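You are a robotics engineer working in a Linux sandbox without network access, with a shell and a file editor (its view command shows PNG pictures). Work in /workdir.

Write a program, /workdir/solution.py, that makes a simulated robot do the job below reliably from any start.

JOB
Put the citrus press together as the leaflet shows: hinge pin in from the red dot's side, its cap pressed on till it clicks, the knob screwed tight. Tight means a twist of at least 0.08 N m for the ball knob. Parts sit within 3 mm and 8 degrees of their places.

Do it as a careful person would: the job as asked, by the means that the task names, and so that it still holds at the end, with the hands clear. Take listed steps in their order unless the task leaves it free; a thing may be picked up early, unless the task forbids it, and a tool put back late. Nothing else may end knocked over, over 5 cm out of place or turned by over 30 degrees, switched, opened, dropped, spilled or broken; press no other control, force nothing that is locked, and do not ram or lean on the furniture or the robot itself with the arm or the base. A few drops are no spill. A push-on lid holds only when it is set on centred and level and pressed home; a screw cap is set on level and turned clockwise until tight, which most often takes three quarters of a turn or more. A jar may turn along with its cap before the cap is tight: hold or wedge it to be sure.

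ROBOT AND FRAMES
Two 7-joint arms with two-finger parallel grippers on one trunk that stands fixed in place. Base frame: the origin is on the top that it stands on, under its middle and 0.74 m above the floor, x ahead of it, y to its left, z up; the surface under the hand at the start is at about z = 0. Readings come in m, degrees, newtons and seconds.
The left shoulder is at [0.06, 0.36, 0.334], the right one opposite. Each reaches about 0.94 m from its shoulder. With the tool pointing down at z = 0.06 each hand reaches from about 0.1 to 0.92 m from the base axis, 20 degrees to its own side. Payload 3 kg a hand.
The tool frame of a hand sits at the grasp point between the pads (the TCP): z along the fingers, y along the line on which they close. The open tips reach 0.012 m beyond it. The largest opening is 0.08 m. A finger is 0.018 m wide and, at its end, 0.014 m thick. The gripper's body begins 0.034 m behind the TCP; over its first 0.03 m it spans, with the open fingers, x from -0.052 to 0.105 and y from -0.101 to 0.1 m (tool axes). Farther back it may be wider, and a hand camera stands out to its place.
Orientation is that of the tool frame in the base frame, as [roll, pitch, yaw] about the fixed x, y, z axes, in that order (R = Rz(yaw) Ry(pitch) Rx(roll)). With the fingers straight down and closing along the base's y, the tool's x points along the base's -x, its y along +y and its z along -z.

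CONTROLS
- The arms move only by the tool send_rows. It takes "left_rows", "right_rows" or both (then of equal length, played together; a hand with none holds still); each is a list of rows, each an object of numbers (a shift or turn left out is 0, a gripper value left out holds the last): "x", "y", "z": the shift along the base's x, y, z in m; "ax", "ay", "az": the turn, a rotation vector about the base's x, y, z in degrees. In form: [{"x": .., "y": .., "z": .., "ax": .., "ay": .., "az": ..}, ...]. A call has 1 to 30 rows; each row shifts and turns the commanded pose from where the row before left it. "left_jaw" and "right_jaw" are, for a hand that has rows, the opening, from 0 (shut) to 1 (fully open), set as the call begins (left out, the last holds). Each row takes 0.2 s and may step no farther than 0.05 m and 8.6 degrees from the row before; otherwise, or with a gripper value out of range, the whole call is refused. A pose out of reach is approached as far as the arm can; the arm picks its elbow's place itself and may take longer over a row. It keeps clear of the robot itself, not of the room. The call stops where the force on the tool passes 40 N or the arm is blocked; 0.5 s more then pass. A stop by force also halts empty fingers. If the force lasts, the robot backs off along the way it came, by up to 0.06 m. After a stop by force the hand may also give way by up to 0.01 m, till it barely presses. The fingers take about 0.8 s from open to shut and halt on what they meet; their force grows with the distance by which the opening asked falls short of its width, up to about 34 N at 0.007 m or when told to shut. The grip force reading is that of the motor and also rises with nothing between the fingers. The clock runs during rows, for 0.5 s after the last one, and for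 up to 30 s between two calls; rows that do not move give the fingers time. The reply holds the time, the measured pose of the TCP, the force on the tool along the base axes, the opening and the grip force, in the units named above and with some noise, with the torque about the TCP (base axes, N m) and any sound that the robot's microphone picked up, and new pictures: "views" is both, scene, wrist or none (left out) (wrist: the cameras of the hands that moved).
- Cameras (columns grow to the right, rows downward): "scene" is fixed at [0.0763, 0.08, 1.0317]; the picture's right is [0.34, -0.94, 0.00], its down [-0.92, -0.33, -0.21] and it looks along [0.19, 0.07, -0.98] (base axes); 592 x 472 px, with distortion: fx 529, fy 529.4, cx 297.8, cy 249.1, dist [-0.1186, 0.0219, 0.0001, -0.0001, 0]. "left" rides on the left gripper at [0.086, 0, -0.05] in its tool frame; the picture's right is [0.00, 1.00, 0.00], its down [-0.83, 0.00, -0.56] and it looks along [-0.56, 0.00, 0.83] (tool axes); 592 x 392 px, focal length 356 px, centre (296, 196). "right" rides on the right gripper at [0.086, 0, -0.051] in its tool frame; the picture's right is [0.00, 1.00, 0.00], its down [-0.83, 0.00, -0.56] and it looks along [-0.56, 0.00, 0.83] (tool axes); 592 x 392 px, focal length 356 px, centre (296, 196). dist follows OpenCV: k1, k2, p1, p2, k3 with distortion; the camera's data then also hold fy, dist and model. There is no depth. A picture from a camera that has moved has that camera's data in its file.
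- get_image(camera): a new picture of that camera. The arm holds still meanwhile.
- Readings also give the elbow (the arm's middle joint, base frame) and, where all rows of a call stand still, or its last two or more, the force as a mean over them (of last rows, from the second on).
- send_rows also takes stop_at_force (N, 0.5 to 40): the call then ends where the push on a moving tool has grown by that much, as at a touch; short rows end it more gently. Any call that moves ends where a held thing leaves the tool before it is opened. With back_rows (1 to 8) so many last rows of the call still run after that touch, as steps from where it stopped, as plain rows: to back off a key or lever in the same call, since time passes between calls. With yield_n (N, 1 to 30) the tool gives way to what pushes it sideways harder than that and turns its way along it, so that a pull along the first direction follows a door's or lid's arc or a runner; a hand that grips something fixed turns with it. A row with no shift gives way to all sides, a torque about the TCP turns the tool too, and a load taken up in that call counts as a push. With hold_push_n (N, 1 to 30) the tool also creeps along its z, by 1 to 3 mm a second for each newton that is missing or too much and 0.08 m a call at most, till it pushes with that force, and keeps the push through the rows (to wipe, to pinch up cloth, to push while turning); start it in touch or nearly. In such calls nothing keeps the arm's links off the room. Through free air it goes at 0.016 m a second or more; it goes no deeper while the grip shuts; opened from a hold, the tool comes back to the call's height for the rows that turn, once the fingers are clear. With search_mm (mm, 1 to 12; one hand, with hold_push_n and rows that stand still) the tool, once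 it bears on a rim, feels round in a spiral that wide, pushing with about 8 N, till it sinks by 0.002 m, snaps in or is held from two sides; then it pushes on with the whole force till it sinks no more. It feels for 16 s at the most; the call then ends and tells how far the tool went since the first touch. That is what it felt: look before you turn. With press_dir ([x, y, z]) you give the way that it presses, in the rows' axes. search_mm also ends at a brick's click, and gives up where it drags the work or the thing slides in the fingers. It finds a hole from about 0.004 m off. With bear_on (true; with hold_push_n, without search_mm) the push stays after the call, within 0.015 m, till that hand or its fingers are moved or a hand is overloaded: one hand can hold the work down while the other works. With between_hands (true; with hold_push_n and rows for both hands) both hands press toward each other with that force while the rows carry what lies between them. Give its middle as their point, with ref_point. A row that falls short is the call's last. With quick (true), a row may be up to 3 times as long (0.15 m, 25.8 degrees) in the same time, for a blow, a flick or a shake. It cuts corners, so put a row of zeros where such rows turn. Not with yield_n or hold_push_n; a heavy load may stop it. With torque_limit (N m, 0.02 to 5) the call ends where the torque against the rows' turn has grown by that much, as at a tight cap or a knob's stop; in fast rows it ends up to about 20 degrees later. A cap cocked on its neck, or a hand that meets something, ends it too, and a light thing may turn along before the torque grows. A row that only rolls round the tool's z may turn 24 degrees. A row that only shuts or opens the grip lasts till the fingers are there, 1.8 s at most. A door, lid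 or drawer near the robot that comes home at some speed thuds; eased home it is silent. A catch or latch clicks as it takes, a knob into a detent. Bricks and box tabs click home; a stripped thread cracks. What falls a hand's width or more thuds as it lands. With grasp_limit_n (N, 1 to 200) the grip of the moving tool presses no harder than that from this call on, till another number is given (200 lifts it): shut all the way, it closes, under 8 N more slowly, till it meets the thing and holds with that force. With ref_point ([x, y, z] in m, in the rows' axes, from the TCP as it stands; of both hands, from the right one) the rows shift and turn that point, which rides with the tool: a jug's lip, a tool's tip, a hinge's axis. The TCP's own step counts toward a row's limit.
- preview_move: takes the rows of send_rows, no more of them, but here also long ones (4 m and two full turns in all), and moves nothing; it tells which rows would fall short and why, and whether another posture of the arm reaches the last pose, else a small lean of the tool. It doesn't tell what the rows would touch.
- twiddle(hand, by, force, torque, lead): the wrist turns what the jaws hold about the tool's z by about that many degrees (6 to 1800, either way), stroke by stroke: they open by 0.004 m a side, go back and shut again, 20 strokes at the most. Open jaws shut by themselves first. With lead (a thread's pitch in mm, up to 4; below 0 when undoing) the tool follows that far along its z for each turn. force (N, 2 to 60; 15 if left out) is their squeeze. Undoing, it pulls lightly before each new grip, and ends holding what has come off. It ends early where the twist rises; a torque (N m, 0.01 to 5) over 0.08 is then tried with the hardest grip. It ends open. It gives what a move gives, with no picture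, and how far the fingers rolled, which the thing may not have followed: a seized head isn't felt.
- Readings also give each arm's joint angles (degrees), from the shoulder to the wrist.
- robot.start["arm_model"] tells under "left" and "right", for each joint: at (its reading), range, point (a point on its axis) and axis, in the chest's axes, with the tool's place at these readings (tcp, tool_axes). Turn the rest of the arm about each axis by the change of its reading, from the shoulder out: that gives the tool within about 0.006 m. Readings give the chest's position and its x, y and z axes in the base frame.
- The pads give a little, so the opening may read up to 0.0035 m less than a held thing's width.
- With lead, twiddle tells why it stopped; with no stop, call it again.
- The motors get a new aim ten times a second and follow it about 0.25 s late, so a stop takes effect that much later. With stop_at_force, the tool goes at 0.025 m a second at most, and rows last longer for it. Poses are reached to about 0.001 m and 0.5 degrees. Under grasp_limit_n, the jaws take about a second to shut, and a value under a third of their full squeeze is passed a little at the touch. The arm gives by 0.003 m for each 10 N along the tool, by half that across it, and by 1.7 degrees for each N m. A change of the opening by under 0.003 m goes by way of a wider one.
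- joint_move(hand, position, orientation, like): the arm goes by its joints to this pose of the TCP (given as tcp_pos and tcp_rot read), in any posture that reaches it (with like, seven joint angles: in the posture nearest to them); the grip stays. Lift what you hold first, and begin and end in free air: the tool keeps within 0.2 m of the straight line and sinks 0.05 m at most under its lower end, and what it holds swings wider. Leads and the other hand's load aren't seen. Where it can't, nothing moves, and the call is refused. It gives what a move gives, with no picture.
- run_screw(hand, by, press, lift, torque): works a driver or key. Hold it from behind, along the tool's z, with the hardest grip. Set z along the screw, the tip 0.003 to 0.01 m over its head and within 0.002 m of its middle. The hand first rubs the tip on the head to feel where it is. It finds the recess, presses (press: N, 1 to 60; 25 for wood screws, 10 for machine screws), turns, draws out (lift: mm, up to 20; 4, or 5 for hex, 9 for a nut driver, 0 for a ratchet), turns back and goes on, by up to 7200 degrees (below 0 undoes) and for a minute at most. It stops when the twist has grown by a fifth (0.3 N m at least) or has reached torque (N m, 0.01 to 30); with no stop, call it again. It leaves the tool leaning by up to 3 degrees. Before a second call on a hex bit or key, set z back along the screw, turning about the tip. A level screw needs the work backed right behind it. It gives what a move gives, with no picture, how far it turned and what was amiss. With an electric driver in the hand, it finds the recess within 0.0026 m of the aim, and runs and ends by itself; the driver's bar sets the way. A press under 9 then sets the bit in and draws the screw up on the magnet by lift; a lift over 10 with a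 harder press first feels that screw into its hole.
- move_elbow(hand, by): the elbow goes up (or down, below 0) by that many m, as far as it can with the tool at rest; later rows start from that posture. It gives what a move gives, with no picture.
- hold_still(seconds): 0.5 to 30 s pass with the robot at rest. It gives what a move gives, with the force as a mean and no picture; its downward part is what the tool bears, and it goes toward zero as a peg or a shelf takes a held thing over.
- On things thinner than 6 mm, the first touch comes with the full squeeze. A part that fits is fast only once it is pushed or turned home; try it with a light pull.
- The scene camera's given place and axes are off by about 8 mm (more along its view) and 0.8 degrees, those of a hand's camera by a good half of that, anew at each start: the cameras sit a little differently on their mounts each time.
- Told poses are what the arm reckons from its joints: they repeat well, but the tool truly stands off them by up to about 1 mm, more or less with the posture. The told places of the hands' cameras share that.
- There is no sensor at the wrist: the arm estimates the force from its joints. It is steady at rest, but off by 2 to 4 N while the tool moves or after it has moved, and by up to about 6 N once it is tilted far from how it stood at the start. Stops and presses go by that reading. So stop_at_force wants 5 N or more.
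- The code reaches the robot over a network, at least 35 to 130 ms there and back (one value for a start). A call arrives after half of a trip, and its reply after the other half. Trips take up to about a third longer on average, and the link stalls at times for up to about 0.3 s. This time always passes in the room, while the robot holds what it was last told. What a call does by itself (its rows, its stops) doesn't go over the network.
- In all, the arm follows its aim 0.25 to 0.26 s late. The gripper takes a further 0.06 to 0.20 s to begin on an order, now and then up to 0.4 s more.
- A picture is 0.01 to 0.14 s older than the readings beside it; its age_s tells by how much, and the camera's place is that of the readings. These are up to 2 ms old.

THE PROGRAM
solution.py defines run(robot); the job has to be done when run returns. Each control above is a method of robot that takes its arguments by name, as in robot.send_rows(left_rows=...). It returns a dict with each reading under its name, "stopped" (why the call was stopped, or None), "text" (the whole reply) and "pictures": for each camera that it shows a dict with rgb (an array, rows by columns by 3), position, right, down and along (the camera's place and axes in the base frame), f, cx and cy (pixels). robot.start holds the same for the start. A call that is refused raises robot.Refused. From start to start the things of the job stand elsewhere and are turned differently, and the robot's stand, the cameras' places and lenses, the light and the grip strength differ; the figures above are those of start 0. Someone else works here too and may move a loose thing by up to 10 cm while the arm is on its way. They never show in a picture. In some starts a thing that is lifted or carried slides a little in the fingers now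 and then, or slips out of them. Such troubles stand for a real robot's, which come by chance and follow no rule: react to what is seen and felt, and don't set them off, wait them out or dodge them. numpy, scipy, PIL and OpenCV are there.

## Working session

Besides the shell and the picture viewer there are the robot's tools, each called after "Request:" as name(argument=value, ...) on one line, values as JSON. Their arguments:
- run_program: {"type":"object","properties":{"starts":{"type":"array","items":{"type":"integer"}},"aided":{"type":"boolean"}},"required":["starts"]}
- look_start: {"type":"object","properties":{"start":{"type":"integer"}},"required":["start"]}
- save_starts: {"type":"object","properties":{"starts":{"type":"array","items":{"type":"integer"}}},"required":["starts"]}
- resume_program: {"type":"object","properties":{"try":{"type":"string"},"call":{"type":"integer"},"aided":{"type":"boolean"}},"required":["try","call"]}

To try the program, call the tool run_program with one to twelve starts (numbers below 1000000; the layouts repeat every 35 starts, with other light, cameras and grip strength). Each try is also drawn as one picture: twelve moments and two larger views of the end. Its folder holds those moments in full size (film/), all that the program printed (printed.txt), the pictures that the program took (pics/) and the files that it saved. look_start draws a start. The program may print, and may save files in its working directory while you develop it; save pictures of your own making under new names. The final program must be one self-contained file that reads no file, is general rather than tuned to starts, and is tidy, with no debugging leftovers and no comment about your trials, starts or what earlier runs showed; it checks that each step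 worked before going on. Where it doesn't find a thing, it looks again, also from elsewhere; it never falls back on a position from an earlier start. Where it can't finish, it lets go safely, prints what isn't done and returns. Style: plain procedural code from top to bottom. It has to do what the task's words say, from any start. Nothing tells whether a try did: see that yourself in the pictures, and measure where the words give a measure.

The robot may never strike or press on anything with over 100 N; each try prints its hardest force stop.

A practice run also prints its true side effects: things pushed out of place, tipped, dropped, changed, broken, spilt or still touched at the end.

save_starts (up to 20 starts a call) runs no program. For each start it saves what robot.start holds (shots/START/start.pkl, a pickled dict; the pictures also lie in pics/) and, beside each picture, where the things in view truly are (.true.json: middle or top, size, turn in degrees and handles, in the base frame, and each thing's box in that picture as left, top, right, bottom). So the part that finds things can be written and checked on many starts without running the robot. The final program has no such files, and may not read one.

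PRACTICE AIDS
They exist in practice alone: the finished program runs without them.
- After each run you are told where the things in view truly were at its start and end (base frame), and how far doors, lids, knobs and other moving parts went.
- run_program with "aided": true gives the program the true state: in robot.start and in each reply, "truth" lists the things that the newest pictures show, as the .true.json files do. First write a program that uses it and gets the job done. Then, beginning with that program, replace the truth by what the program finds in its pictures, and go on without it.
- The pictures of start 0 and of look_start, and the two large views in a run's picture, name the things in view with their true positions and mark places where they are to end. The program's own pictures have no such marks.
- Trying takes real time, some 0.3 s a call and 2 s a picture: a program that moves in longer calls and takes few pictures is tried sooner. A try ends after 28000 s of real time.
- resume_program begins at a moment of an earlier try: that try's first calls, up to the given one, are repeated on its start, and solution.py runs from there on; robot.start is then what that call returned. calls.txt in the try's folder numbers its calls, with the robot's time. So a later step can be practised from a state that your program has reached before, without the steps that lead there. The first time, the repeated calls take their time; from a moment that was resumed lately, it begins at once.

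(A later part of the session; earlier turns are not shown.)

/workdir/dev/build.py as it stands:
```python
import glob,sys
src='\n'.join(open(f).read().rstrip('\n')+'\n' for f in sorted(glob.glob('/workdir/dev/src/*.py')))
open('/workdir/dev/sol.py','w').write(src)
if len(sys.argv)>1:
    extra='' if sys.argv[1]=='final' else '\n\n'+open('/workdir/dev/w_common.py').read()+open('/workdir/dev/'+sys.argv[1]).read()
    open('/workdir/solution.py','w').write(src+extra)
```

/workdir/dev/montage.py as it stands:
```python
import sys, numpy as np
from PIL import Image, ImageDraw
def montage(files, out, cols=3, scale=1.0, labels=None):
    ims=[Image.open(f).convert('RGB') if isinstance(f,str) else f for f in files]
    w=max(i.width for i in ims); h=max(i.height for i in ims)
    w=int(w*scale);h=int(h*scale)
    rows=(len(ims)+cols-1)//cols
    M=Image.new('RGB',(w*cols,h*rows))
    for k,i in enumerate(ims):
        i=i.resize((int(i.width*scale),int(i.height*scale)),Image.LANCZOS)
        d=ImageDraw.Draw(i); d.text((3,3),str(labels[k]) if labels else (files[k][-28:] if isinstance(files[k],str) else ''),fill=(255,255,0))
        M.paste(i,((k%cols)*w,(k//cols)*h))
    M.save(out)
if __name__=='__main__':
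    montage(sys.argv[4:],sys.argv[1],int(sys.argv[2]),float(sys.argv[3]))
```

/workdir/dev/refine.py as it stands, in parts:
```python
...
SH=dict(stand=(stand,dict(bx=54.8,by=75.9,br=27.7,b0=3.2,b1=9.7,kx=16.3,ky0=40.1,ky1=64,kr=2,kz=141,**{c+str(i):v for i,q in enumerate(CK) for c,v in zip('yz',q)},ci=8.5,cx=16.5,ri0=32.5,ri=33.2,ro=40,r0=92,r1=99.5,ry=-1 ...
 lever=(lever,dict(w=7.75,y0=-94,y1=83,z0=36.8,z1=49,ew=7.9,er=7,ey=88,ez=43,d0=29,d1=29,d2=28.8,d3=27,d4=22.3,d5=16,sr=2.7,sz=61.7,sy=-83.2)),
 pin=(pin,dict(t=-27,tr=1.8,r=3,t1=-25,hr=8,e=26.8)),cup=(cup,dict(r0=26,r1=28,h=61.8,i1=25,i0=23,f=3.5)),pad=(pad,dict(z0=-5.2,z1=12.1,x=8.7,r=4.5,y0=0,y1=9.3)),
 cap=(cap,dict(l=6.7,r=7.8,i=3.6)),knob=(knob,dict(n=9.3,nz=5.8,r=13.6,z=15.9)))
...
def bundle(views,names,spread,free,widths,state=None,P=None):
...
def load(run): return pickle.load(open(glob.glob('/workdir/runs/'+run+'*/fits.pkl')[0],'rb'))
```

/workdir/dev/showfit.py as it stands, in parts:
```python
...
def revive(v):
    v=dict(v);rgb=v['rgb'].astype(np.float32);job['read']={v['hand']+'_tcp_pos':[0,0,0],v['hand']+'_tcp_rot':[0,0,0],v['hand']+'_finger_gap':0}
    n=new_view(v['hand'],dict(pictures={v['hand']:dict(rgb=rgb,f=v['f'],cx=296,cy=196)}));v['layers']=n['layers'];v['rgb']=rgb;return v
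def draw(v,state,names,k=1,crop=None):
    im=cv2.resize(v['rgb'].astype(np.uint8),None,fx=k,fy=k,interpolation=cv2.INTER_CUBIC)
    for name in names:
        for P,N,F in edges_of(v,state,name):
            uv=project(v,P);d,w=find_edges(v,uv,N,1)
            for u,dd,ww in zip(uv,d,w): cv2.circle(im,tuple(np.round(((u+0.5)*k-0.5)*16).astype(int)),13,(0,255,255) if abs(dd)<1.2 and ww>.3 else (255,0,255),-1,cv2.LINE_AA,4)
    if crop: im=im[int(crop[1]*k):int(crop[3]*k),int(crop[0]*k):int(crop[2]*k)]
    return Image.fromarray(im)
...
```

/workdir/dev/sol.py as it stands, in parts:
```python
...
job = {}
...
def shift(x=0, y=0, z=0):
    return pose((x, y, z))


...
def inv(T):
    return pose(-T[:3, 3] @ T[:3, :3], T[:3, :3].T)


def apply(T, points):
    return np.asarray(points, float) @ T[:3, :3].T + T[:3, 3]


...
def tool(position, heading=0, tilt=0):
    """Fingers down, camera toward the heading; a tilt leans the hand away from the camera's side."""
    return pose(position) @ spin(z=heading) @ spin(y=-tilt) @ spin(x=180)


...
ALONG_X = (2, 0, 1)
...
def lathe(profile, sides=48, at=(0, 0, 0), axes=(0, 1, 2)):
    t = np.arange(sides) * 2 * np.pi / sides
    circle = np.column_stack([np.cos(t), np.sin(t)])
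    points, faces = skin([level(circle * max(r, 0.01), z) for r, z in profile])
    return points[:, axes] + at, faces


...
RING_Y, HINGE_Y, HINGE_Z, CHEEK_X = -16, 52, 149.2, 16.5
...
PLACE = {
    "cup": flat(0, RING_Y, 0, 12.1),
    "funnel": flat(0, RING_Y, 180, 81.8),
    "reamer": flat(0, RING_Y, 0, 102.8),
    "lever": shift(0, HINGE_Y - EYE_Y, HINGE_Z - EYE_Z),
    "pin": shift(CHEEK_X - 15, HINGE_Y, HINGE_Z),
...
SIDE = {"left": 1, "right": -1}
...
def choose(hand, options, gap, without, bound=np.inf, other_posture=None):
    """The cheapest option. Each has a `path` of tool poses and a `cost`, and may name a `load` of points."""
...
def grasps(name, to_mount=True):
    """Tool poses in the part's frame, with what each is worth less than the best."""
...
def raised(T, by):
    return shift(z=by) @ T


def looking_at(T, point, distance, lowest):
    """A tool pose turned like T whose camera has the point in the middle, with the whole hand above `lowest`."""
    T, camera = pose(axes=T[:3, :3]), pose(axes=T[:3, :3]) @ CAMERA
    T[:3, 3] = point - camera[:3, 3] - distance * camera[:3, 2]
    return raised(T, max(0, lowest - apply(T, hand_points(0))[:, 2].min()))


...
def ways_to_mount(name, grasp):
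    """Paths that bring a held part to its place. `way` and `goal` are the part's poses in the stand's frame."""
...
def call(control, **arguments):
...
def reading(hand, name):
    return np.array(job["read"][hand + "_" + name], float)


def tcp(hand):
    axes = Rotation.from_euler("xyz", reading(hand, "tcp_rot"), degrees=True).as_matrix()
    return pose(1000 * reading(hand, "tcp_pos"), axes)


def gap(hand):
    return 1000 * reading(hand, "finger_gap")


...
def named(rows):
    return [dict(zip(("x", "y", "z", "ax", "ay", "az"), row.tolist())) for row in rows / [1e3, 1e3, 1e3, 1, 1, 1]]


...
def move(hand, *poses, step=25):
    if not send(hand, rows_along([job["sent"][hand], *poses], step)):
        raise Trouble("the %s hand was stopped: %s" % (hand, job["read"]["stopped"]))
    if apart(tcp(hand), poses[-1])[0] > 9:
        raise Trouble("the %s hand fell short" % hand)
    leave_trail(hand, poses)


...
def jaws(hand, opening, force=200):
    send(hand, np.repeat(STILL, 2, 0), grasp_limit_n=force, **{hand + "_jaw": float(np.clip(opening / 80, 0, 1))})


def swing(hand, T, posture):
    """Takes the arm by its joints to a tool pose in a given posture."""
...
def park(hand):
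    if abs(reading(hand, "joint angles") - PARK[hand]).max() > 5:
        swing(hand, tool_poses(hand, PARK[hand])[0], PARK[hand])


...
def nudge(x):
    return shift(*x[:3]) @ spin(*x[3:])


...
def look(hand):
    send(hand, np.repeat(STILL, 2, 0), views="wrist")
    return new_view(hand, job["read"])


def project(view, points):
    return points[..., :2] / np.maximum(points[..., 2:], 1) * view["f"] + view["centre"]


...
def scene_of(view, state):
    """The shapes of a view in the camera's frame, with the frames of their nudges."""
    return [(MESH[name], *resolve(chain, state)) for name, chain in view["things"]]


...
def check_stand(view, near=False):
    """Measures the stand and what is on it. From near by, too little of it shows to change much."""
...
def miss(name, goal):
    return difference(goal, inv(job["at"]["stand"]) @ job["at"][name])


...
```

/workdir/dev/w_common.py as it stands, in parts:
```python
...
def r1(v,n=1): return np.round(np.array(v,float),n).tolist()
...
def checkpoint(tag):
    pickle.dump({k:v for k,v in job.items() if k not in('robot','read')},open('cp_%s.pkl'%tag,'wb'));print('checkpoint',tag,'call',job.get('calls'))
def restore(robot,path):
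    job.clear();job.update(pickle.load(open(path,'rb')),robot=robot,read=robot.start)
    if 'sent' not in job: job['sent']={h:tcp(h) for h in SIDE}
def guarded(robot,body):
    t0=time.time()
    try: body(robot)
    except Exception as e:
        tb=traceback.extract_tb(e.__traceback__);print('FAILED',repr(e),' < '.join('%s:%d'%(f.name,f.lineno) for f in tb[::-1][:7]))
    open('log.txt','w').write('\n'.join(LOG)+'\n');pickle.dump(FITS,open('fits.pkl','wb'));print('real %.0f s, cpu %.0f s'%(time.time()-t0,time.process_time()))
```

View /workdir/dev/m1.png

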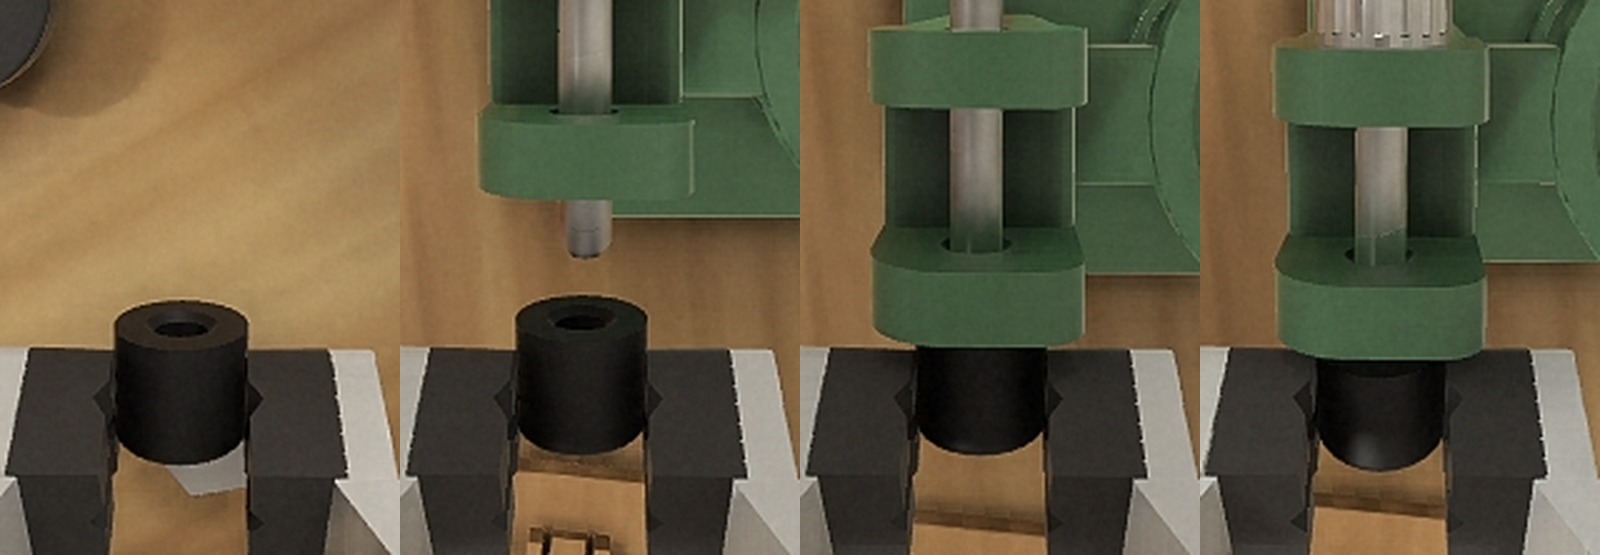

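```bash
cd /workdir/dev && grep -n "check_grip\|jaws" ../runs/021_start32/log.txt | sed -n 3,20p | cut -c1-170; tail -3 ../runs/023_start32/calls.txt; cat > w_cap4.py <<'EOF'
def body(robot):
    restore(robot,'/workdir/runs/023_start32/cp_pusher.pkl');job['sent']={h:tcp(h) for h in SIDE};job.update(held=None,holder=None,heard='');job['mounted'].append('cap')
    S=job['at']['stand'];job['at']['cap']=S@PLACE['cap'];hand='right'
    move(hand,raised(tcp(hand),60));park('left');jaws(hand,80)
    opts=[]
    for h in(90,270):
        for t in(0,15,30):
            G=S@tool((-1.3,HINGE_Y,HINGE_Z+3),h,t);opts.append(dict(cost=0,path=[looking_at(G,apply(S,(0,HINGE_Y,HINGE_Z)),150,100),raised(G,50),G]))
    w=choose(hand,opts,80,[]);swing(hand,w['path'][0],w['joints']);print(check_stand(look(hand)),r1(miss('cap',PLACE['cap'])[0]),r1(miss('pin',PLACE['pin'])[0]))
    G=job['at']['stand']@inv(S)@w['path'][2];move(hand,raised(G,50));look(hand);move(hand,G,step=8);look(hand)
    for f in(5,8,12,16,20,25,200):
        jaws(hand,0,f);call('hold_still',seconds=1);print(f,r1(gap(hand),2),r1(reading(hand,'finger_force')),job['heard'])
    look(hand);jaws(hand,80);move(hand,raised(G,50));look(hand);print(job['heard'])
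def run(robot): guarded(robot,body)
EOF
python3 build.py w_cap4.py
```

```text
31:#28 52s transfer/fetch/jaws r {'right_rows': '2 rows sum [0.0, 0.0, 0.0, 0.0, 0.0, 0.0]', 'grasp_limit_n': 200, 'right_jaw': 0.375} -> [363.3, 113.0, 235.1] gap 30.0 F
42:#37 67s transfer/fetch/jaws r {'right_rows': '2 rows sum [0.0, 0.0, 0.0, 0.0, 0.0, 0.0]', 'grasp_limit_n': 200, 'right_jaw': 0.0} -> [267.2, -96.2, 27.6] gap 15.1 F [0
46:   FIT4 check_grip {'pin': [-0.11, -0.02, -0.13, -0.0, -0.17, -0.14]} {'pin': 0.77}
47:   FIT5 check_grip {'pin': [-0.53, -0.05, 0.05, 0.02, -0.51, -0.19]} {'pin': 0.77}
51:   FIT6 check_grip {'pin': [0.17, 0.01, 0.19, 0.0, -0.43, 0.11]} {'pin': 0.53}
52:   FIT7 check_grip {'pin': [0.5, 0.01, -0.07, -0.01, -4.65, 0.09]} {'pin': 0.78}
56:   FIT9 check_grip {'pin': [-0.03, 0.0, 0.01, -0.0, -0.0, -0.03]} {'pin': 0.79}
57:   FIT10 check_grip {'pin': [-0.2, 0.04, 0.11, -0.05, -0.12, -0.16]} {'pin': 0.79}
61:   FIT12 check_grip {'pin': [0.0, 0.0, 0.02, -0.0, -0.15, 0.0]} {'pin': 0.79}
62:   FIT13 check_grip {'pin': [-0.21, 0.0, 0.12, -0.01, -0.34, -0.01]} {'pin': 0.81}
66:   FIT15 check_grip {'pin': [-0.02, -0.0, -0.05, 0.0, -0.06, -0.02]} {'pin': 0.84}
67:   FIT16 check_grip {'pin': [-0.13, -0.01, -0.02, 0.0, -0.19, -0.03]} {'pin': 0.86}
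69:#50 91s body/let_go/jaws r {'right_rows': '2 rows sum [0.0, 0.0, 0.0, 0.0, 0.0, 0.0]', 'grasp_limit_n': 200, 'right_jaw': 0.375} -> [311.3, 159.1, 157.1] gap 30.0 F [-
75:#54 103s transfer/fetch/jaws r {'right_rows': '2 rows sum [0.0, 0.0, 0.0, 0.0, 0.0, 0.0]', 'grasp_limit_n': 200, 'right_jaw': 0.375} -> [283.6, 86.4, 228.8] gap 30.0 F
86:#63 114s transfer/fetch/jaws r {'right_rows': '2 rows sum [0.0, 0.0, 0.0, 0.0, 0.0, 0.0]', 'grasp_limit_n': 200, 'right_jaw': 0.0} -> [285.3, -13.9, 28.9] gap 15.3 F [
90:   FIT21 check_grip {'cap': [0.04, 0.0, 0.04, -0.0, 0.02, 0.01]} {'cap': 0.19}
91:   FIT22 check_grip {'cap': [1.0, 0.03, 1.06, -0.04, 0.26, 0.05]} {'cap': 0.59}
96:   FIT23 check_grip {'cap': [0.0, 0.0, 0.02, 0.0, -0.01, -0.0]} {'cap': 0.17}
133 247.6 s send_rows
134 249.0 s send_rows
135 250.4 s send_rows
```

Request:
resume_program(try="023_start32", call=135, aided=true)

```text
start 32: the program ran to its end; ended at 293 s after 28 calls; force stops 0; side effects: none; picture: runs/024_start32/film.png
truly, at the start (base frame, m): green press stand middle [0.362, 0.124, 0.08], turned 84.0 degrees; juice cup middle [0.225, 0.363, 0.031], turned -160.0 degrees; juice funnel middle [0.362, 0.277, 0.016], turned -108.0 degrees; reamer cone middle [0.392, -0.035, 0.018], turned 29.0 degrees; press lever middle [0.153, 0.224, 0.031], turned -65.0 degrees; hinge pin middle [0.273, -0.069, 0.02], turned -91.0 degrees; pin cap middle [0.285, -0.018, 0.02], turned 55.0 degrees; ball knob middle [0.206, 0.036, 0.015], turned -137.0 degrees; citrus press leaflet middle [0.579, 0.107, 0.133], turned -90.0 degrees
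truly, at the end (base frame, m): green press stand middle [0.363, 0.122, 0.08], turned 82.0 degrees; juice cup middle [0.225, 0.363, 0.031], turned -160.0 degrees; juice funnel middle [0.362, 0.277, 0.016], turned -108.0 degrees; reamer cone middle [0.392, -0.035, 0.018], turned 29.0 degrees; press lever middle [0.153, 0.224, 0.031], turned -65.0 degrees; hinge pin middle [0.312, 0.131, 0.149], turned -8.0 degrees; pin cap middle [0.308, 0.105, 0.149], turned -8.0 degrees; ball knob middle [0.206, 0.036, 0.015], turned -137.0 degrees; pin rest middle [0.279, -0.052, 0.01], turned -102.0 degrees; citrus press leaflet middle [0.579, 0.107, 0.133], turned -90.0 degrees; guide bush middle [0.27, -0.25, 0.009], turned -90.0 degrees
{'stand': np.float64(0.7181290136692461), 'pin': np.float64(0.7738943153194019), 'cap': np.float64(0.8908997023547137)} [0.3, 0.4, 0.2] [0.3, 0.8, 1.1]
5 59.4 4.2 
8 59.4 7.8 
12 59.2 12.4 
16 59.2 14.4 
20 59.0 19.5 
25 58.8 25.1 
200 59.0 25.4 

real 56 s, cpu 1 s
```

```bash
cd /workdir/runs && python3 -c "
from PIL import Image
import glob
f=sorted(glob.glob('024_start32/pics/*.png'));print(f)
ims=[Image.open(k).crop((146,150,446,392)).resize((750,605),Image.LANCZOS) for k in (f[1],f[2],f[3],f[4])]
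m=Image.new('RGB',(1500,1210))
for i,x in enumerate(ims): m.paste(x,(750*(i%2),605*(i//2)))
m.save('/workdir/dev/m1.png')"; grep -n "gap" 024_start32/log.txt | tail -22 | cut -c1-30,130-260
```

```text
['024_start32/pics/171_right.png', '024_start32/pics/174_right.png', '024_start32/pics/176_right.png', '024_start32/pics/192_right.png', '024_start32/pics/196_right.png']
8:#123 261s guarded/body/move .6 F [1.7, 0.5, -0.4] 
9:#124 262s guarded/body/look 01.8] gap 79.6 F [1.9, -0.1, -0.5] 
10:#125 264s guarded/body/move6 F [1.1, -0.3, 0.2] 
11:#126 265s guarded/body/look151.9] gap 79.6 F [1.4, -0.5, -0.2] 
12:#127 271s guarded/body/jaws} -> [311.4, 127.7, 151.8] gap 59.4 F [1.2, 1.7, -0.4] 
13:#128 273s guarded/body r {'
14:#129 274s guarded/body/jaws} -> [311.4, 127.7, 151.8] gap 59.4 F [1.0, 0.6, -0.5] 
15:#130 275s guarded/body r {'
16:#131 276s guarded/body/jaws0} -> [311.4, 127.7, 151.8] gap 59.2 F [1.1, 0.5, -0.4] 
17:#132 278s guarded/body r {'
18:#133 279s guarded/body/jaws0} -> [311.4, 127.7, 151.7] gap 59.2 F [0.9, 1.0, -0.6] 
19:#134 280s guarded/body r {'
20:#135 282s guarded/body/jaws0} -> [311.4, 127.7, 151.7] gap 59.0 F [1.4, 1.2, -0.4] 
21:#136 284s guarded/body r {'
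22:#137 284s guarded/body/jaws0} -> [311.4, 127.7, 151.8] gap 58.8 F [1.4, 1.0, -0.3] 
23:#138 286s guarded/body r {'
24:#139 287s guarded/body/jaws.0} -> [311.5, 127.7, 151.7] gap 59.0 F [1.8, 1.4, 0.0] 
25:#140 289s guarded/body r {'
26:#141 290s guarded/body/look151.7] gap 59.0 F [1.9, 1.3, 0.2] 
27:#142 291s guarded/body/jaws.0} -> [311.4, 127.7, 151.7] gap 79.8 F [1.6, 1.7, 0.2] 
28:#143 292s guarded/body/moveF [1.3, 0.7, -0.6] 
29:#144 293s guarded/body/look202.1] gap 79.8 F [1.9, 0.3, -0.5] 
```

View /workdir/dev/m1.png

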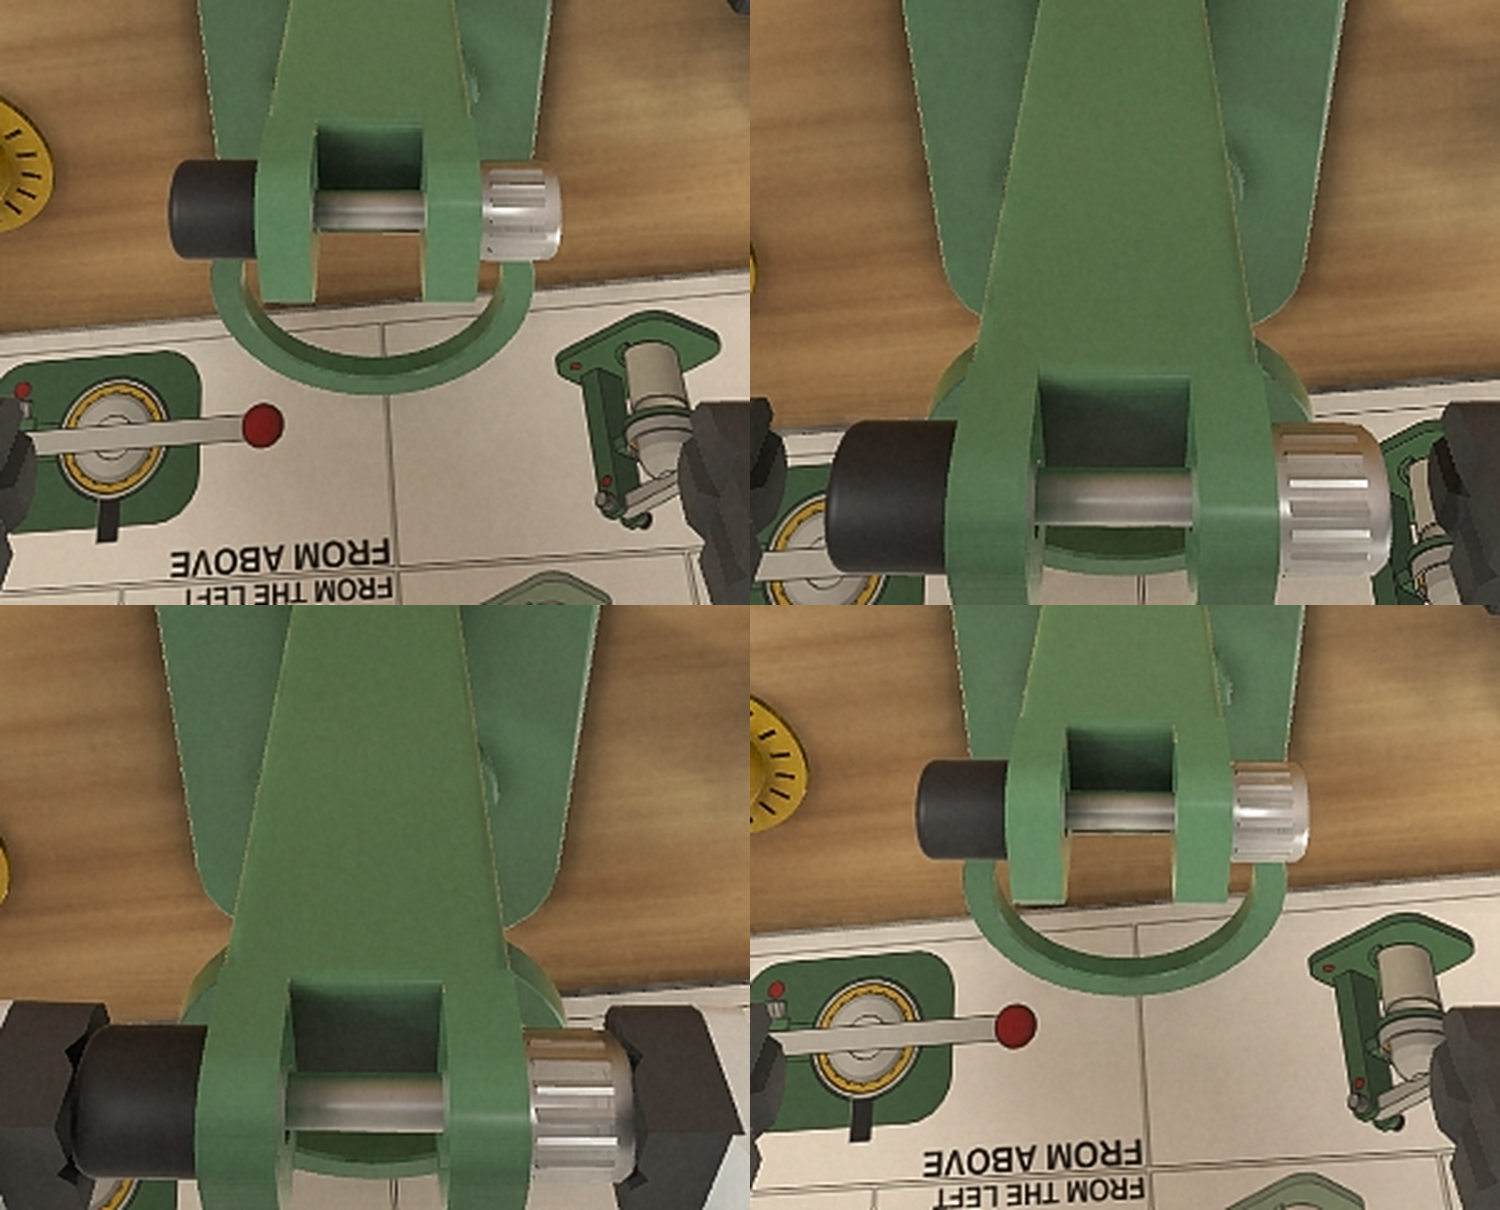

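```bash
cd /workdir/runs && grep -il "click\|heard" 0*/log.txt; grep -i "click\|heard" 023*/log.txt 024*/log.txt | cut -c1-250; sed -n '/^#116/,/^#135/p' 023_start32/log.txt | cut -c1-12,125-230; cat 023_start32/printed.txt | tail -3; ls 024_start32; sed -n 1,20p 024_start32/pics/196_right.json | head -c 1500
```

```text
018_start12/log.txt
022_start32/log.txt
#116 231s guF [-0.1, 4.8, -2.4] 
#117 232s gu0.0, 0.0, 0.0, 0.0]'} -> [314.9, 178.8, 148.4] gap 0.0 F [-0.1, 5.7, -3.4] 
#118 233s gu0.0, 0.0, 0.0, 0.0]'} -> [315.3, 178.5, 148.6] gap 0.0 F [-0.9, 10.0, -1.9] 
#119 234s gu0.0, 0.0, 0.0, 0.0]'} -> [315.3, 178.4, 148.7] gap 0.0 F [0.0, 11.7, -2.2] 
#120 235s gu0.0, 0.0, 0.0, 0.0]'} -> [315.2, 177.7, 148.8] gap 0.0 F [0.5, 14.4, -2.6] 
#121 236s gu0.0, 0.0, 0.0, 0.0]'} -> [315.0, 176.1, 149.0] gap 0.0 F [-1.2, 13.3, 0.8] 
#122 237s gu 0.0, 0.0, 0.0, 0.0]'} -> [314.3, 173.8, 149.0] gap 0.0 F [0.2, 9.5, -0.5] 
#123 238s gu 0.0, 0.0, 0.0, 0.0]'} -> [314.3, 173.6, 148.9] gap 0.0 F [-1.0, 11.9, -0.1] 
#124 239s gu 0.0, 0.0, 0.0, 0.0]'} -> [313.9, 172.3, 149.3] gap 0.0 F [-2.2, 13.1, 2.3] 
#125 240s gu 0.0, 0.0, 0.0, 0.0]'} -> [313.9, 171.8, 149.5] gap 0.0 F [-1.2, 14.0, 1.9] 
#126 241s gu0.0, 0.0, 0.0, 0.0]'} -> [314.1, 171.1, 149.7] gap 0.0 F [-1.0, 16.9, 3.0] 
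#127 242s gu0.0, 0.0, 0.0, 0.0]'} -> [314.1, 170.9, 149.8] gap 0.0 F [-1.7, 18.5, 2.1] 
#128 243s gu0.0, 0.0, 0.0, 0.0]'} -> [314.1, 170.9, 149.8] gap 0.0 F [-1.5, 22.7, 2.1] 
#129 244s gu0.0, 0.0, 0.0, 0.0]'} -> [314.2, 170.9, 149.7] gap 0.0 F [-3.3, 26.6, 2.5] 
#130 245s gu0.0, 0.0, 0.0, 0.0]'} -> [314.3, 170.9, 149.7] gap 0.0 F [-2.2, 28.3, 2.8] 
#131 246s gu0.0, 0.0, 0.0, 0.0]'} -> [314.3, 170.6, 149.9] gap 0.0 F [-1.5, 30.0, 3.0] 
#132 247s gu0.0, 0.0, 0.0, 0.0]'} -> [314.3, 170.1, 149.8] gap 0.0 F [-0.6, 33.7, 2.6] 
#133 248s gu 159.1] gap 15.1 F [-2.4, -23.1, 10.8] 
#134 249s bo0.375} -> [306.7, 104.2, 157.0] gap 30.2 F [2.1, 1.2, 0.2] 
#135 250s gu F [0.4, 0.8, -4.6] 
15 cap -1.4 pin -0.5 F -23.3 33.4 gap 15.1  
FAILED Trouble('the left hand fell short') move:757 < body:1264 < guarded:1241
real 206 s, cpu 42 s
calls.txt
film
film.png
fits.pkl
log.txt
pics
printed.txt
solution.py
{"position": [0.2262, 0.1396, 0.2523], "right": [0.1386, 0.9903, -0.003], "down": [0.8199, -0.113, 0.5613], "along": [0.5556, -0.0803, -0.8276], "f": 356.1, "cx": 296.0, "cy": 196.0, "age_s": 0.112}
```

```bash
cd /workdir/dev && tail -2 ../runs/024_start32/calls.txt; cat > w_cap5.py <<'EOF'
def body(robot):
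    restore(robot,'/workdir/runs/023_start32/cp_pusher.pkl');job['sent']={h:tcp(h) for h in SIDE};job.update(held=None,holder=None,heard='');job['mounted'].append('cap')
    S=job['at']['stand'];job['at']['cap']=S@PLACE['cap'];job['at']['pin']=S@PLACE['pin'];hand='right';other='left'
    move(hand,raised(tcp(hand),50));check_stand(look(hand));check_stand(look(hand));S=job['at']['stand'];u=S[:3,0]
    jaws(hand,30);jaws(other,30)
    g=shift(-2,0,-3)@grasps('cap')[2][0];w=choose(hand,ways_to_mount('cap',g)[6:7],30,['cap','pin']);swing(hand,w['path'][0],w['joints']);move(hand,*w['path'][1:3]);move(hand,S@w['goal']@g,step=4);jaws(hand,0)
    g2=shift(2,0,-3)@grasps('pin')[3][0];w2=choose(other,ways_to_mount('pin',g2),30,['cap','pin'],np.inf,reading(hand,'joint angles'));swing(other,w2['path'][0],w2['joints']);move(other,*w2['path'][1:3]);move(other,S@w2['goal']@g2,step=4);jaws(other,0)
    A,B=tcp(hand),tcp(other);rows=lambda d:named(np.array([[*u*d/2,0,0,0]]*2));checkpoint('both')
    for k in range(9):
        call('send_rows',**{hand+'_rows':rows(-.6),other+'_rows':rows(.6)})
        print(k,'cap %.1f pin %.1f'%((tcp(hand)-A)[:3,3]@u,(tcp(other)-B)[:3,3]@u),'F',r1(reading(hand,'ft_force')@u),r1(reading(other,'ft_force')@u),'gap',r1(gap(hand)),r1(gap(other)),job['heard'],job['read']['stopped'] or '')
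    look(hand)
def run(robot): guarded(robot,body)
EOF
python3 build.py w_cap5.py
```

```text
162 292.3 s send_rows
163 293.3 s send_rows
```

Request:
resume_program(try="024_start32", call=163, aided=true)

```text
start 32: the program ran to its end; ended at 331 s after 26 calls; force stops 0; side effects: cp pin is still touched; cp cap is still touched; picture: runs/025_start32/film.png
truly, at the start (base frame, m): green press stand middle [0.362, 0.124, 0.08], turned 84.0 degrees; juice cup middle [0.225, 0.363, 0.031], turned -160.0 degrees; juice funnel middle [0.362, 0.277, 0.016], turned -108.0 degrees; reamer cone middle [0.392, -0.035, 0.018], turned 29.0 degrees; press lever middle [0.153, 0.224, 0.031], turned -65.0 degrees; hinge pin middle [0.273, -0.069, 0.02], turned -91.0 degrees; pin cap middle [0.285, -0.018, 0.02], turned 55.0 degrees; ball knob middle [0.206, 0.036, 0.015], turned -137.0 degrees; citrus press leaflet middle [0.579, 0.107, 0.133], turned -90.0 degrees
truly, at the end (base frame, m): green press stand middle [0.363, 0.122, 0.08], turned 82.0 degrees; juice cup middle [0.225, 0.363, 0.031], turned -160.0 degrees; juice funnel middle [0.362, 0.277, 0.016], turned -108.0 degrees; reamer cone middle [0.392, -0.035, 0.018], turned 29.0 degrees; press lever middle [0.153, 0.224, 0.031], turned -65.0 degrees; hinge pin middle [0.312, 0.135, 0.149], turned -6.0 degrees; pin cap middle [0.309, 0.1, 0.149], turned -4.0 degrees; ball knob middle [0.206, 0.036, 0.015], turned -137.0 degrees; pin rest middle [0.279, -0.052, 0.01], turned -102.0 degrees; citrus press leaflet middle [0.579, 0.107, 0.133], turned -90.0 degrees; guide bush middle [0.27, -0.25, 0.009], turned -90.0 degrees; hexagon drive nut middle [0.36, -0.25, 0.007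], turned -80.0 degrees; burr ring middle [0.285, -0.33, 0.014], turned -55.0 degrees
checkpoint both call 132
0 cap 0.0 pin 0.0 F 2.1 -1.0 gap 15.8 14.9  
1 cap 0.1 pin 0.1 F 5.2 -4.7 gap 15.8 14.9  
2 cap -0.0 pin 0.0 F 6.1 -4.2 gap 15.8 14.9  
3 cap -2.6 pin 2.2 F 0.4 -1.3 gap 15.8 14.9 pop 
4 cap -2.5 pin 3.2 F 1.7 -1.2 gap 15.8 14.9 pop 
5 cap -3.4 pin 3.2 F 1.3 -1.5 gap 15.8 14.9 pop 
6 cap -4.3 pin 4.0 F 2.0 -1.4 gap 15.8 14.9 pop 
7 cap -4.9 pin 4.9 F 1.9 -1.3 gap 15.8 14.9 pop 
8 cap -5.3 pin 4.9 F 3.0 -1.0 gap 15.8 14.9 pop 
real 54 s, cpu 2 s
```

```bash
cd /workdir/dev && tail -1 ../runs/025_start32/calls.txt; cat > w_cap6.py <<'EOF'
def body(robot):
    restore(robot,'/workdir/runs/025_start32/cp_both.pkl');A,B=job['sent']['right'],job['sent']['left'];job['sent']={h:tcp(h) for h in SIDE};hand='right';other='left';u=job['at']['stand'][:3,0]
    rows=lambda d:named(np.array([[*u*d/2,0,0,0]]*2));tot=-5.4
    for d in [1.5,1,.5,.5,.5,.5,.5,.5,.5,.5,.5,.5,.5,-1,-1,-1,-.5,-.5,-.5,-.5,-.5,-.5,-.5]:
        job['heard']='';tot+=d
        call('send_rows',**{hand+'_rows':rows(d),other+'_rows':rows(-d)})
        a,b=(tcp(hand)-A)[:3,3]@u,(tcp(other)-B)[:3,3]@u
        print('%.1f cap %.1f pin %.1f apart %.1f'%(tot,a,b,b-a),'F',r1(reading(hand,'ft_force')@u),r1(reading(other,'ft_force')@u),job['heard'],job['read']['stopped'] or '')
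def run(robot): guarded(robot,body)
EOF
python3 build.py w_cap6.py
```

```text
189 331.2 s send_rows
```

Request:
resume_program(try="025_start32", call=189, aided=true)

```text
start 32: the program ran to its end; ended at 354 s after 23 calls; force stops 0; side effects: cp pin is still touched; cp cap is still touched; picture: runs/026_start32/film.png
truly, at the start (base frame, m): green press stand middle [0.362, 0.124, 0.08], turned 84.0 degrees; juice cup middle [0.225, 0.363, 0.031], turned -160.0 degrees; juice funnel middle [0.362, 0.277, 0.016], turned -108.0 degrees; reamer cone middle [0.392, -0.035, 0.018], turned 29.0 degrees; press lever middle [0.153, 0.224, 0.031], turned -65.0 degrees; hinge pin middle [0.273, -0.069, 0.02], turned -91.0 degrees; pin cap middle [0.285, -0.018, 0.02], turned 55.0 degrees; ball knob middle [0.206, 0.036, 0.015], turned -137.0 degrees; citrus press leaflet middle [0.579, 0.107, 0.133], turned -90.0 degrees
truly, at the end (base frame, m): green press stand middle [0.363, 0.122, 0.08], turned 82.0 degrees; juice cup middle [0.225, 0.363, 0.031], turned -160.0 degrees; juice funnel middle [0.362, 0.277, 0.016], turned -108.0 degrees; reamer cone middle [0.392, -0.035, 0.018], turned 29.0 degrees; press lever middle [0.153, 0.224, 0.031], turned -65.0 degrees; hinge pin middle [0.312, 0.134, 0.149], turned -5.0 degrees; pin cap middle [0.308, 0.101, 0.149], turned -4.0 degrees; ball knob middle [0.206, 0.036, 0.015], turned -137.0 degrees; pin rest middle [0.279, -0.052, 0.01], turned -102.0 degrees; citrus press leaflet middle [0.579, 0.107, 0.133], turned -90.0 degrees; guide bush middle [0.27, -0.25, 0.009], turned -90.0 degrees
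-3.9 cap -3.7 pin 3.6 apart 7.3 F 1.1 1.3  
-2.9 cap -3.1 pin 3.6 apart 6.7 F 0.7 0.5  
-2.4 cap -3.3 pin 2.7 apart 6.0 F -0.8 2.6  
-1.9 cap -1.6 pin 2.2 apart 3.8 F 1.2 1.6  
-1.4 cap -1.7 pin 2.1 apart 3.8 F 2.0 1.3  
-0.9 cap -2.0 pin 1.0 apart 3.0 F 0.7 2.4  
-0.4 cap -1.2 pin 0.8 apart 1.9 F 1.0 0.4  
0.1 cap -0.7 pin 0.9 apart 1.6 F 1.4 -0.4  
0.6 cap -1.0 pin 0.2 apart 1.2 F -0.1 1.7  
1.1 cap -0.7 pin 0.4 apart 1.1 F -1.7 2.1  
1.6 cap -0.8 pin 0.3 apart 1.1 F -3.6 2.8  
2.1 cap -0.7 pin 0.3 apart 0.9 F -3.4 3.0  
2.6 cap -0.7 pin 0.2 apart 0.9 F -7.1 5.1  
1.6 cap -0.8 pin 0.2 apart 1.0 F -3.3 2.8  
0.6 cap -0.7 pin 0.4 apart 1.1 F 0.6 0.7  
-0.4 cap -1.9 pin 1.4 apart 3.3 F 2.6 -2.2  
-0.9 cap -2.0 pin 1.5 apart 3.5 F 2.7 -2.0  
-1.4 cap -3.1 pin 1.9 apart 5.0 F 2.2 -1.1  
-1.9 cap -2.6 pin 2.8 apart 5.4 F 2.1 -1.9  
-2.4 cap -3.6 pin 2.8 apart 6.4 F 0.6 -0.8  
-2.9 cap -3.5 pin 2.8 apart 6.3 F 0.9 -0.6  
-3.4 cap -3.4 pin 3.9 apart 7.3 F 1.0 -1.5  
-3.9 cap -4.9 pin 3.9 apart 8.8 F 1.7 -1.4  
real 37 s, cpu 1 s
```

```bash
cd /workdir/dev && sed -i 's/for d in \[.*\]:/for d in [2,2,2,1,1,.5,.5,.5,.5,.5,.5,.5,.5,.5,-2,-2,-2,-1,-.5,-.5,-.5,-.5,-.5,-.5,-.5]:/' w_cap6.py && python3 build.py w_cap6.py
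```

```text
(no output)
```

Request:
resume_program(try="025_start32", call=189, aided=true)

```text
start 32: the program ran to its end; ended at 356 s after 25 calls; force stops 0; side effects: cp pin is still touched; cp cap is still touched; picture: runs/027_start32/film.png
truly, at the start (base frame, m): green press stand middle [0.362, 0.124, 0.08], turned 84.0 degrees; juice cup middle [0.225, 0.363, 0.031], turned -160.0 degrees; juice funnel middle [0.362, 0.277, 0.016], turned -108.0 degrees; reamer cone middle [0.392, -0.035, 0.018], turned 29.0 degrees; press lever middle [0.153, 0.224, 0.031], turned -65.0 degrees; hinge pin middle [0.273, -0.069, 0.02], turned -91.0 degrees; pin cap middle [0.285, -0.018, 0.02], turned 55.0 degrees; ball knob middle [0.206, 0.036, 0.015], turned -137.0 degrees; citrus press leaflet middle [0.579, 0.107, 0.133], turned -90.0 degrees
truly, at the end (base frame, m): green press stand middle [0.363, 0.122, 0.08], turned 82.0 degrees; juice cup middle [0.225, 0.363, 0.031], turned -160.0 degrees; juice funnel middle [0.362, 0.277, 0.016], turned -108.0 degrees; reamer cone middle [0.392, -0.035, 0.018], turned 29.0 degrees; press lever middle [0.153, 0.224, 0.031], turned -65.0 degrees; hinge pin middle [0.312, 0.134, 0.149], turned -8.0 degrees; pin cap middle [0.309, 0.1, 0.149], turned -12.0 degrees; ball knob middle [0.206, 0.036, 0.015], turned -137.0 degrees; pin rest middle [0.279, -0.052, 0.01], turned -102.0 degrees; citrus press leaflet middle [0.579, 0.107, 0.133], turned -90.0 degrees; guide bush middle [0.27, -0.25, 0.009], turned -90.0 degrees
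-3.4 cap -3.3 pin 3.6 apart 6.9 F 1.0 0.8  
-1.4 cap -1.9 pin 2.0 apart 3.9 F 0.8 0.2  
0.6 cap -0.6 pin 0.4 apart 1.0 F -3.8 3.7  
1.6 cap -0.6 pin 0.3 apart 0.9 F -6.5 7.0  
2.6 cap 0.3 pin 0.0 apart -0.3 F -8.8 12.1 snap 
3.1 cap 0.3 pin 0.0 apart -0.3 F -8.6 12.4  
3.6 cap 0.2 pin -0.1 apart -0.3 F -8.6 12.9  
4.1 cap 0.3 pin -0.1 apart -0.4 F -10.6 12.6  
4.6 cap 0.1 pin -0.2 apart -0.3 F -12.2 15.9  
5.1 cap 0.8 pin -0.2 apart -1.0 F -13.9 15.8  
5.6 cap 0.8 pin -0.3 apart -1.1 F -13.9 15.9  
6.1 cap 0.8 pin -0.3 apart -1.1 F -13.8 15.9  
6.6 cap 1.9 pin -0.6 apart -2.5 F -14.4 17.0  
7.1 cap 1.9 pin -0.6 apart -2.5 F -14.5 17.2  
5.1 cap 1.8 pin -0.6 apart -2.5 F -6.8 10.9  
3.1 cap 1.9 pin -0.6 apart -2.6 F -3.2 3.4  
1.1 cap 1.9 pin -0.6 apart -2.5 F 5.8 -2.0  
0.1 cap -0.6 pin -0.1 apart 0.5 F 1.3 -0.9 pop 
-0.4 cap -1.4 pin 0.7 apart 2.1 F 1.7 -0.8  
-0.9 cap -1.4 pin 0.8 apart 2.2 F 1.3 -0.0  
-1.4 cap -1.3 pin 1.7 apart 3.0 F 1.6 -0.3  
-1.9 cap -2.5 pin 1.9 apart 4.4 F 0.5 -0.9  
-2.4 cap -2.2 pin 2.6 apart 4.8 F 1.4 -1.4  
-2.9 cap -3.7 pin 2.7 apart 6.4 F 1.7 -1.1  
-3.4 cap -3.8 pin 2.8 apart 6.6 F 1.3 -1.2  
real 44 s, cpu 1 s
```

```bash
cd /workdir/dev && cat > t_ref2.py <<'EOF'
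from refine import *
import refine
def cap2(p): return [lathe([(0,-p['b']),(p['r']-p['c'],-p['b']),(p['r']-p['c']*.3,-p['b']+p['c']*.3),(p['r'],-p['b']+p['c']),(p['r'],7),(p['k'],7),(p['i'],7-p['d']),(p['i'],-2),(0,-2)],32,axes=ALONG_X)]
def pin2(p): return [lathe([(0,p['t']),(p['tr'],p['t']),(p['r'],p['t1']),(p['r'],15),(p['hr'],15),(p['hr'],p['e']-p['c']),(p['hr']-p['c']*.3,p['e']-p['c']*.3),(p['hr']-p['c'],p['e']),(0,p['e'])],32,axes=ALONG_X)]
SH['cap']=(cap2,dict(b=7,r=7.9,c=1.5,k=4.3,i=3.1,d=1.2));SH['pin']=(pin2,dict(t=-27.2,tr=2,r=3,t1=-25.5,hr=7.9,e=27,c=1.5))
views=[];spread={};state={};tags=[]
def add(run,i,shared=None):
    F=load(run);v=revive(F[i][0][0]);st=F[i][5][0];k='%s_%d'%(run[:3],i);th=[]
    for n,ch in v['things']:
        ch2=[]
        for l in ch:
            if isinstance(l,str):
                if l in st: ch2.append(nudge(st[l]))
                if l=='slack': ch2.append(k+'s');spread[k+'s']=(.35,.35,.35,.05,.05,.05)
                if l in('cap','pin'):
                    ch2.append(k+l);spread[k+l]=(2,.2,2,.5,8,1) if len(ch)==4 else (3,.2,.2,0,.5,.5) if 'stand' in ch else (3,3,.15,0,0,5)
            else: ch2.append(l)
        th.append((n,ch2))
    v['things']=th;v['tag']=k;views.append(v)
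for run in('019_start12','020_start12','021_start32','023_start32','024_start32'):
    F=load(run)
    for i,f in enumerate(F):
        if ('cap' in f[1] or 'pin' in f[1]) and f[5][1].get('cap',f[5][1].get('pin'))>.6 and not(run[:3]=='019' and i>25) and not(i+1<len(F) and F[i+1][1]==f[1] and np.array_equal(F[i+1][0][0]['rgb'],f[0][0]['rgb'])): add(run,i)
print(len(views))
st,P=bundle(views,['cap','pin','stand'],spread,['cap','pin'],(3,2,2,1.5,1.5,1,1,1))
for k in st:
    if k.endswith('cap') and abs(st[k]).max()>.05: print(k,np.round(st[k],1))
EOF
python3 t_ref2.py
```

```text
Traceback (most recent call last):
  File "/workdir/dev/t_ref2.py", line 23, in <module>
    if ('cap' in f[1] or 'pin' in f[1]) and f[5][1].get('cap',f[5][1].get('pin'))>.6 and not(run[:3]=='019' and i>25) and not(i+1<len(F) and F[i+1][1]==f[1] and np.array_equal(F[i+1][0][0]['rgb'],f[0][0]['rgb'])): add(run,i)
                                                                                                                                                                                                                      ~~~^^^^^^^
  File "/workdir/dev/t_ref2.py", line 16, in add
    ch2.append(k+l);spread[k+l]=(2,.2,2,.5,8,1) if len(ch)==4 else (3,.2,.2,0,.5,.5) if 'stand' in ch else (3,3,.15,0,0,5)
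                                                                                        ^^^^^^^^^^^^^
ValueError: The truth value of an array with more than one element is ambiguous. Use a.any() or a.all()
```

```bash
cd /workdir/dev && sed -i "s/if 'stand' in ch else/if len(ch)==8 else/" t_ref2.py && cat >> t_ref2.py <<'EOF'
sel=[v for v in views if v['tag'] in ('021_20','021_21','021_26','023_12','023_17','023_8','024_0','021_9','023_13','023_15','023_18','021_22','021_27','021_10')]
def crop(v):
    n='pin' if v['tag'] in('021_9','021_10') else 'cap';c=project(v,[T for (m,_),(s,T,f) in zip(v['things'],scene_of(v,st)) if m==n][0][:3,3]);x,y=int(c[0]),min(int(c[1]),345);return (x-45,y-47,x+45,y+47)
montage([draw(v,st,['cap','pin'],4,crop(v)) for v in sel],'m1.png',4,1,[v['tag'] for v in sel])
EOF
python3 t_ref2.py
```

```text
Traceback (most recent call last):
  File "/workdir/dev/t_ref2.py", line 23, in <module>
    if ('cap' in f[1] or 'pin' in f[1]) and f[5][1].get('cap',f[5][1].get('pin'))>.6 and not(run[:3]=='019' and i>25) and not(i+1<len(F) and F[i+1][1]==f[1] and np.array_equal(F[i+1][0][0]['rgb'],f[0][0]['rgb'])): add(run,i)
                                            ^^^^^^^^^^^^^^^^^^^^^^^^^^^^^^^^^^^^^^^^
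TypeError: '>' not supported between instances of 'NoneType' and 'float'
```

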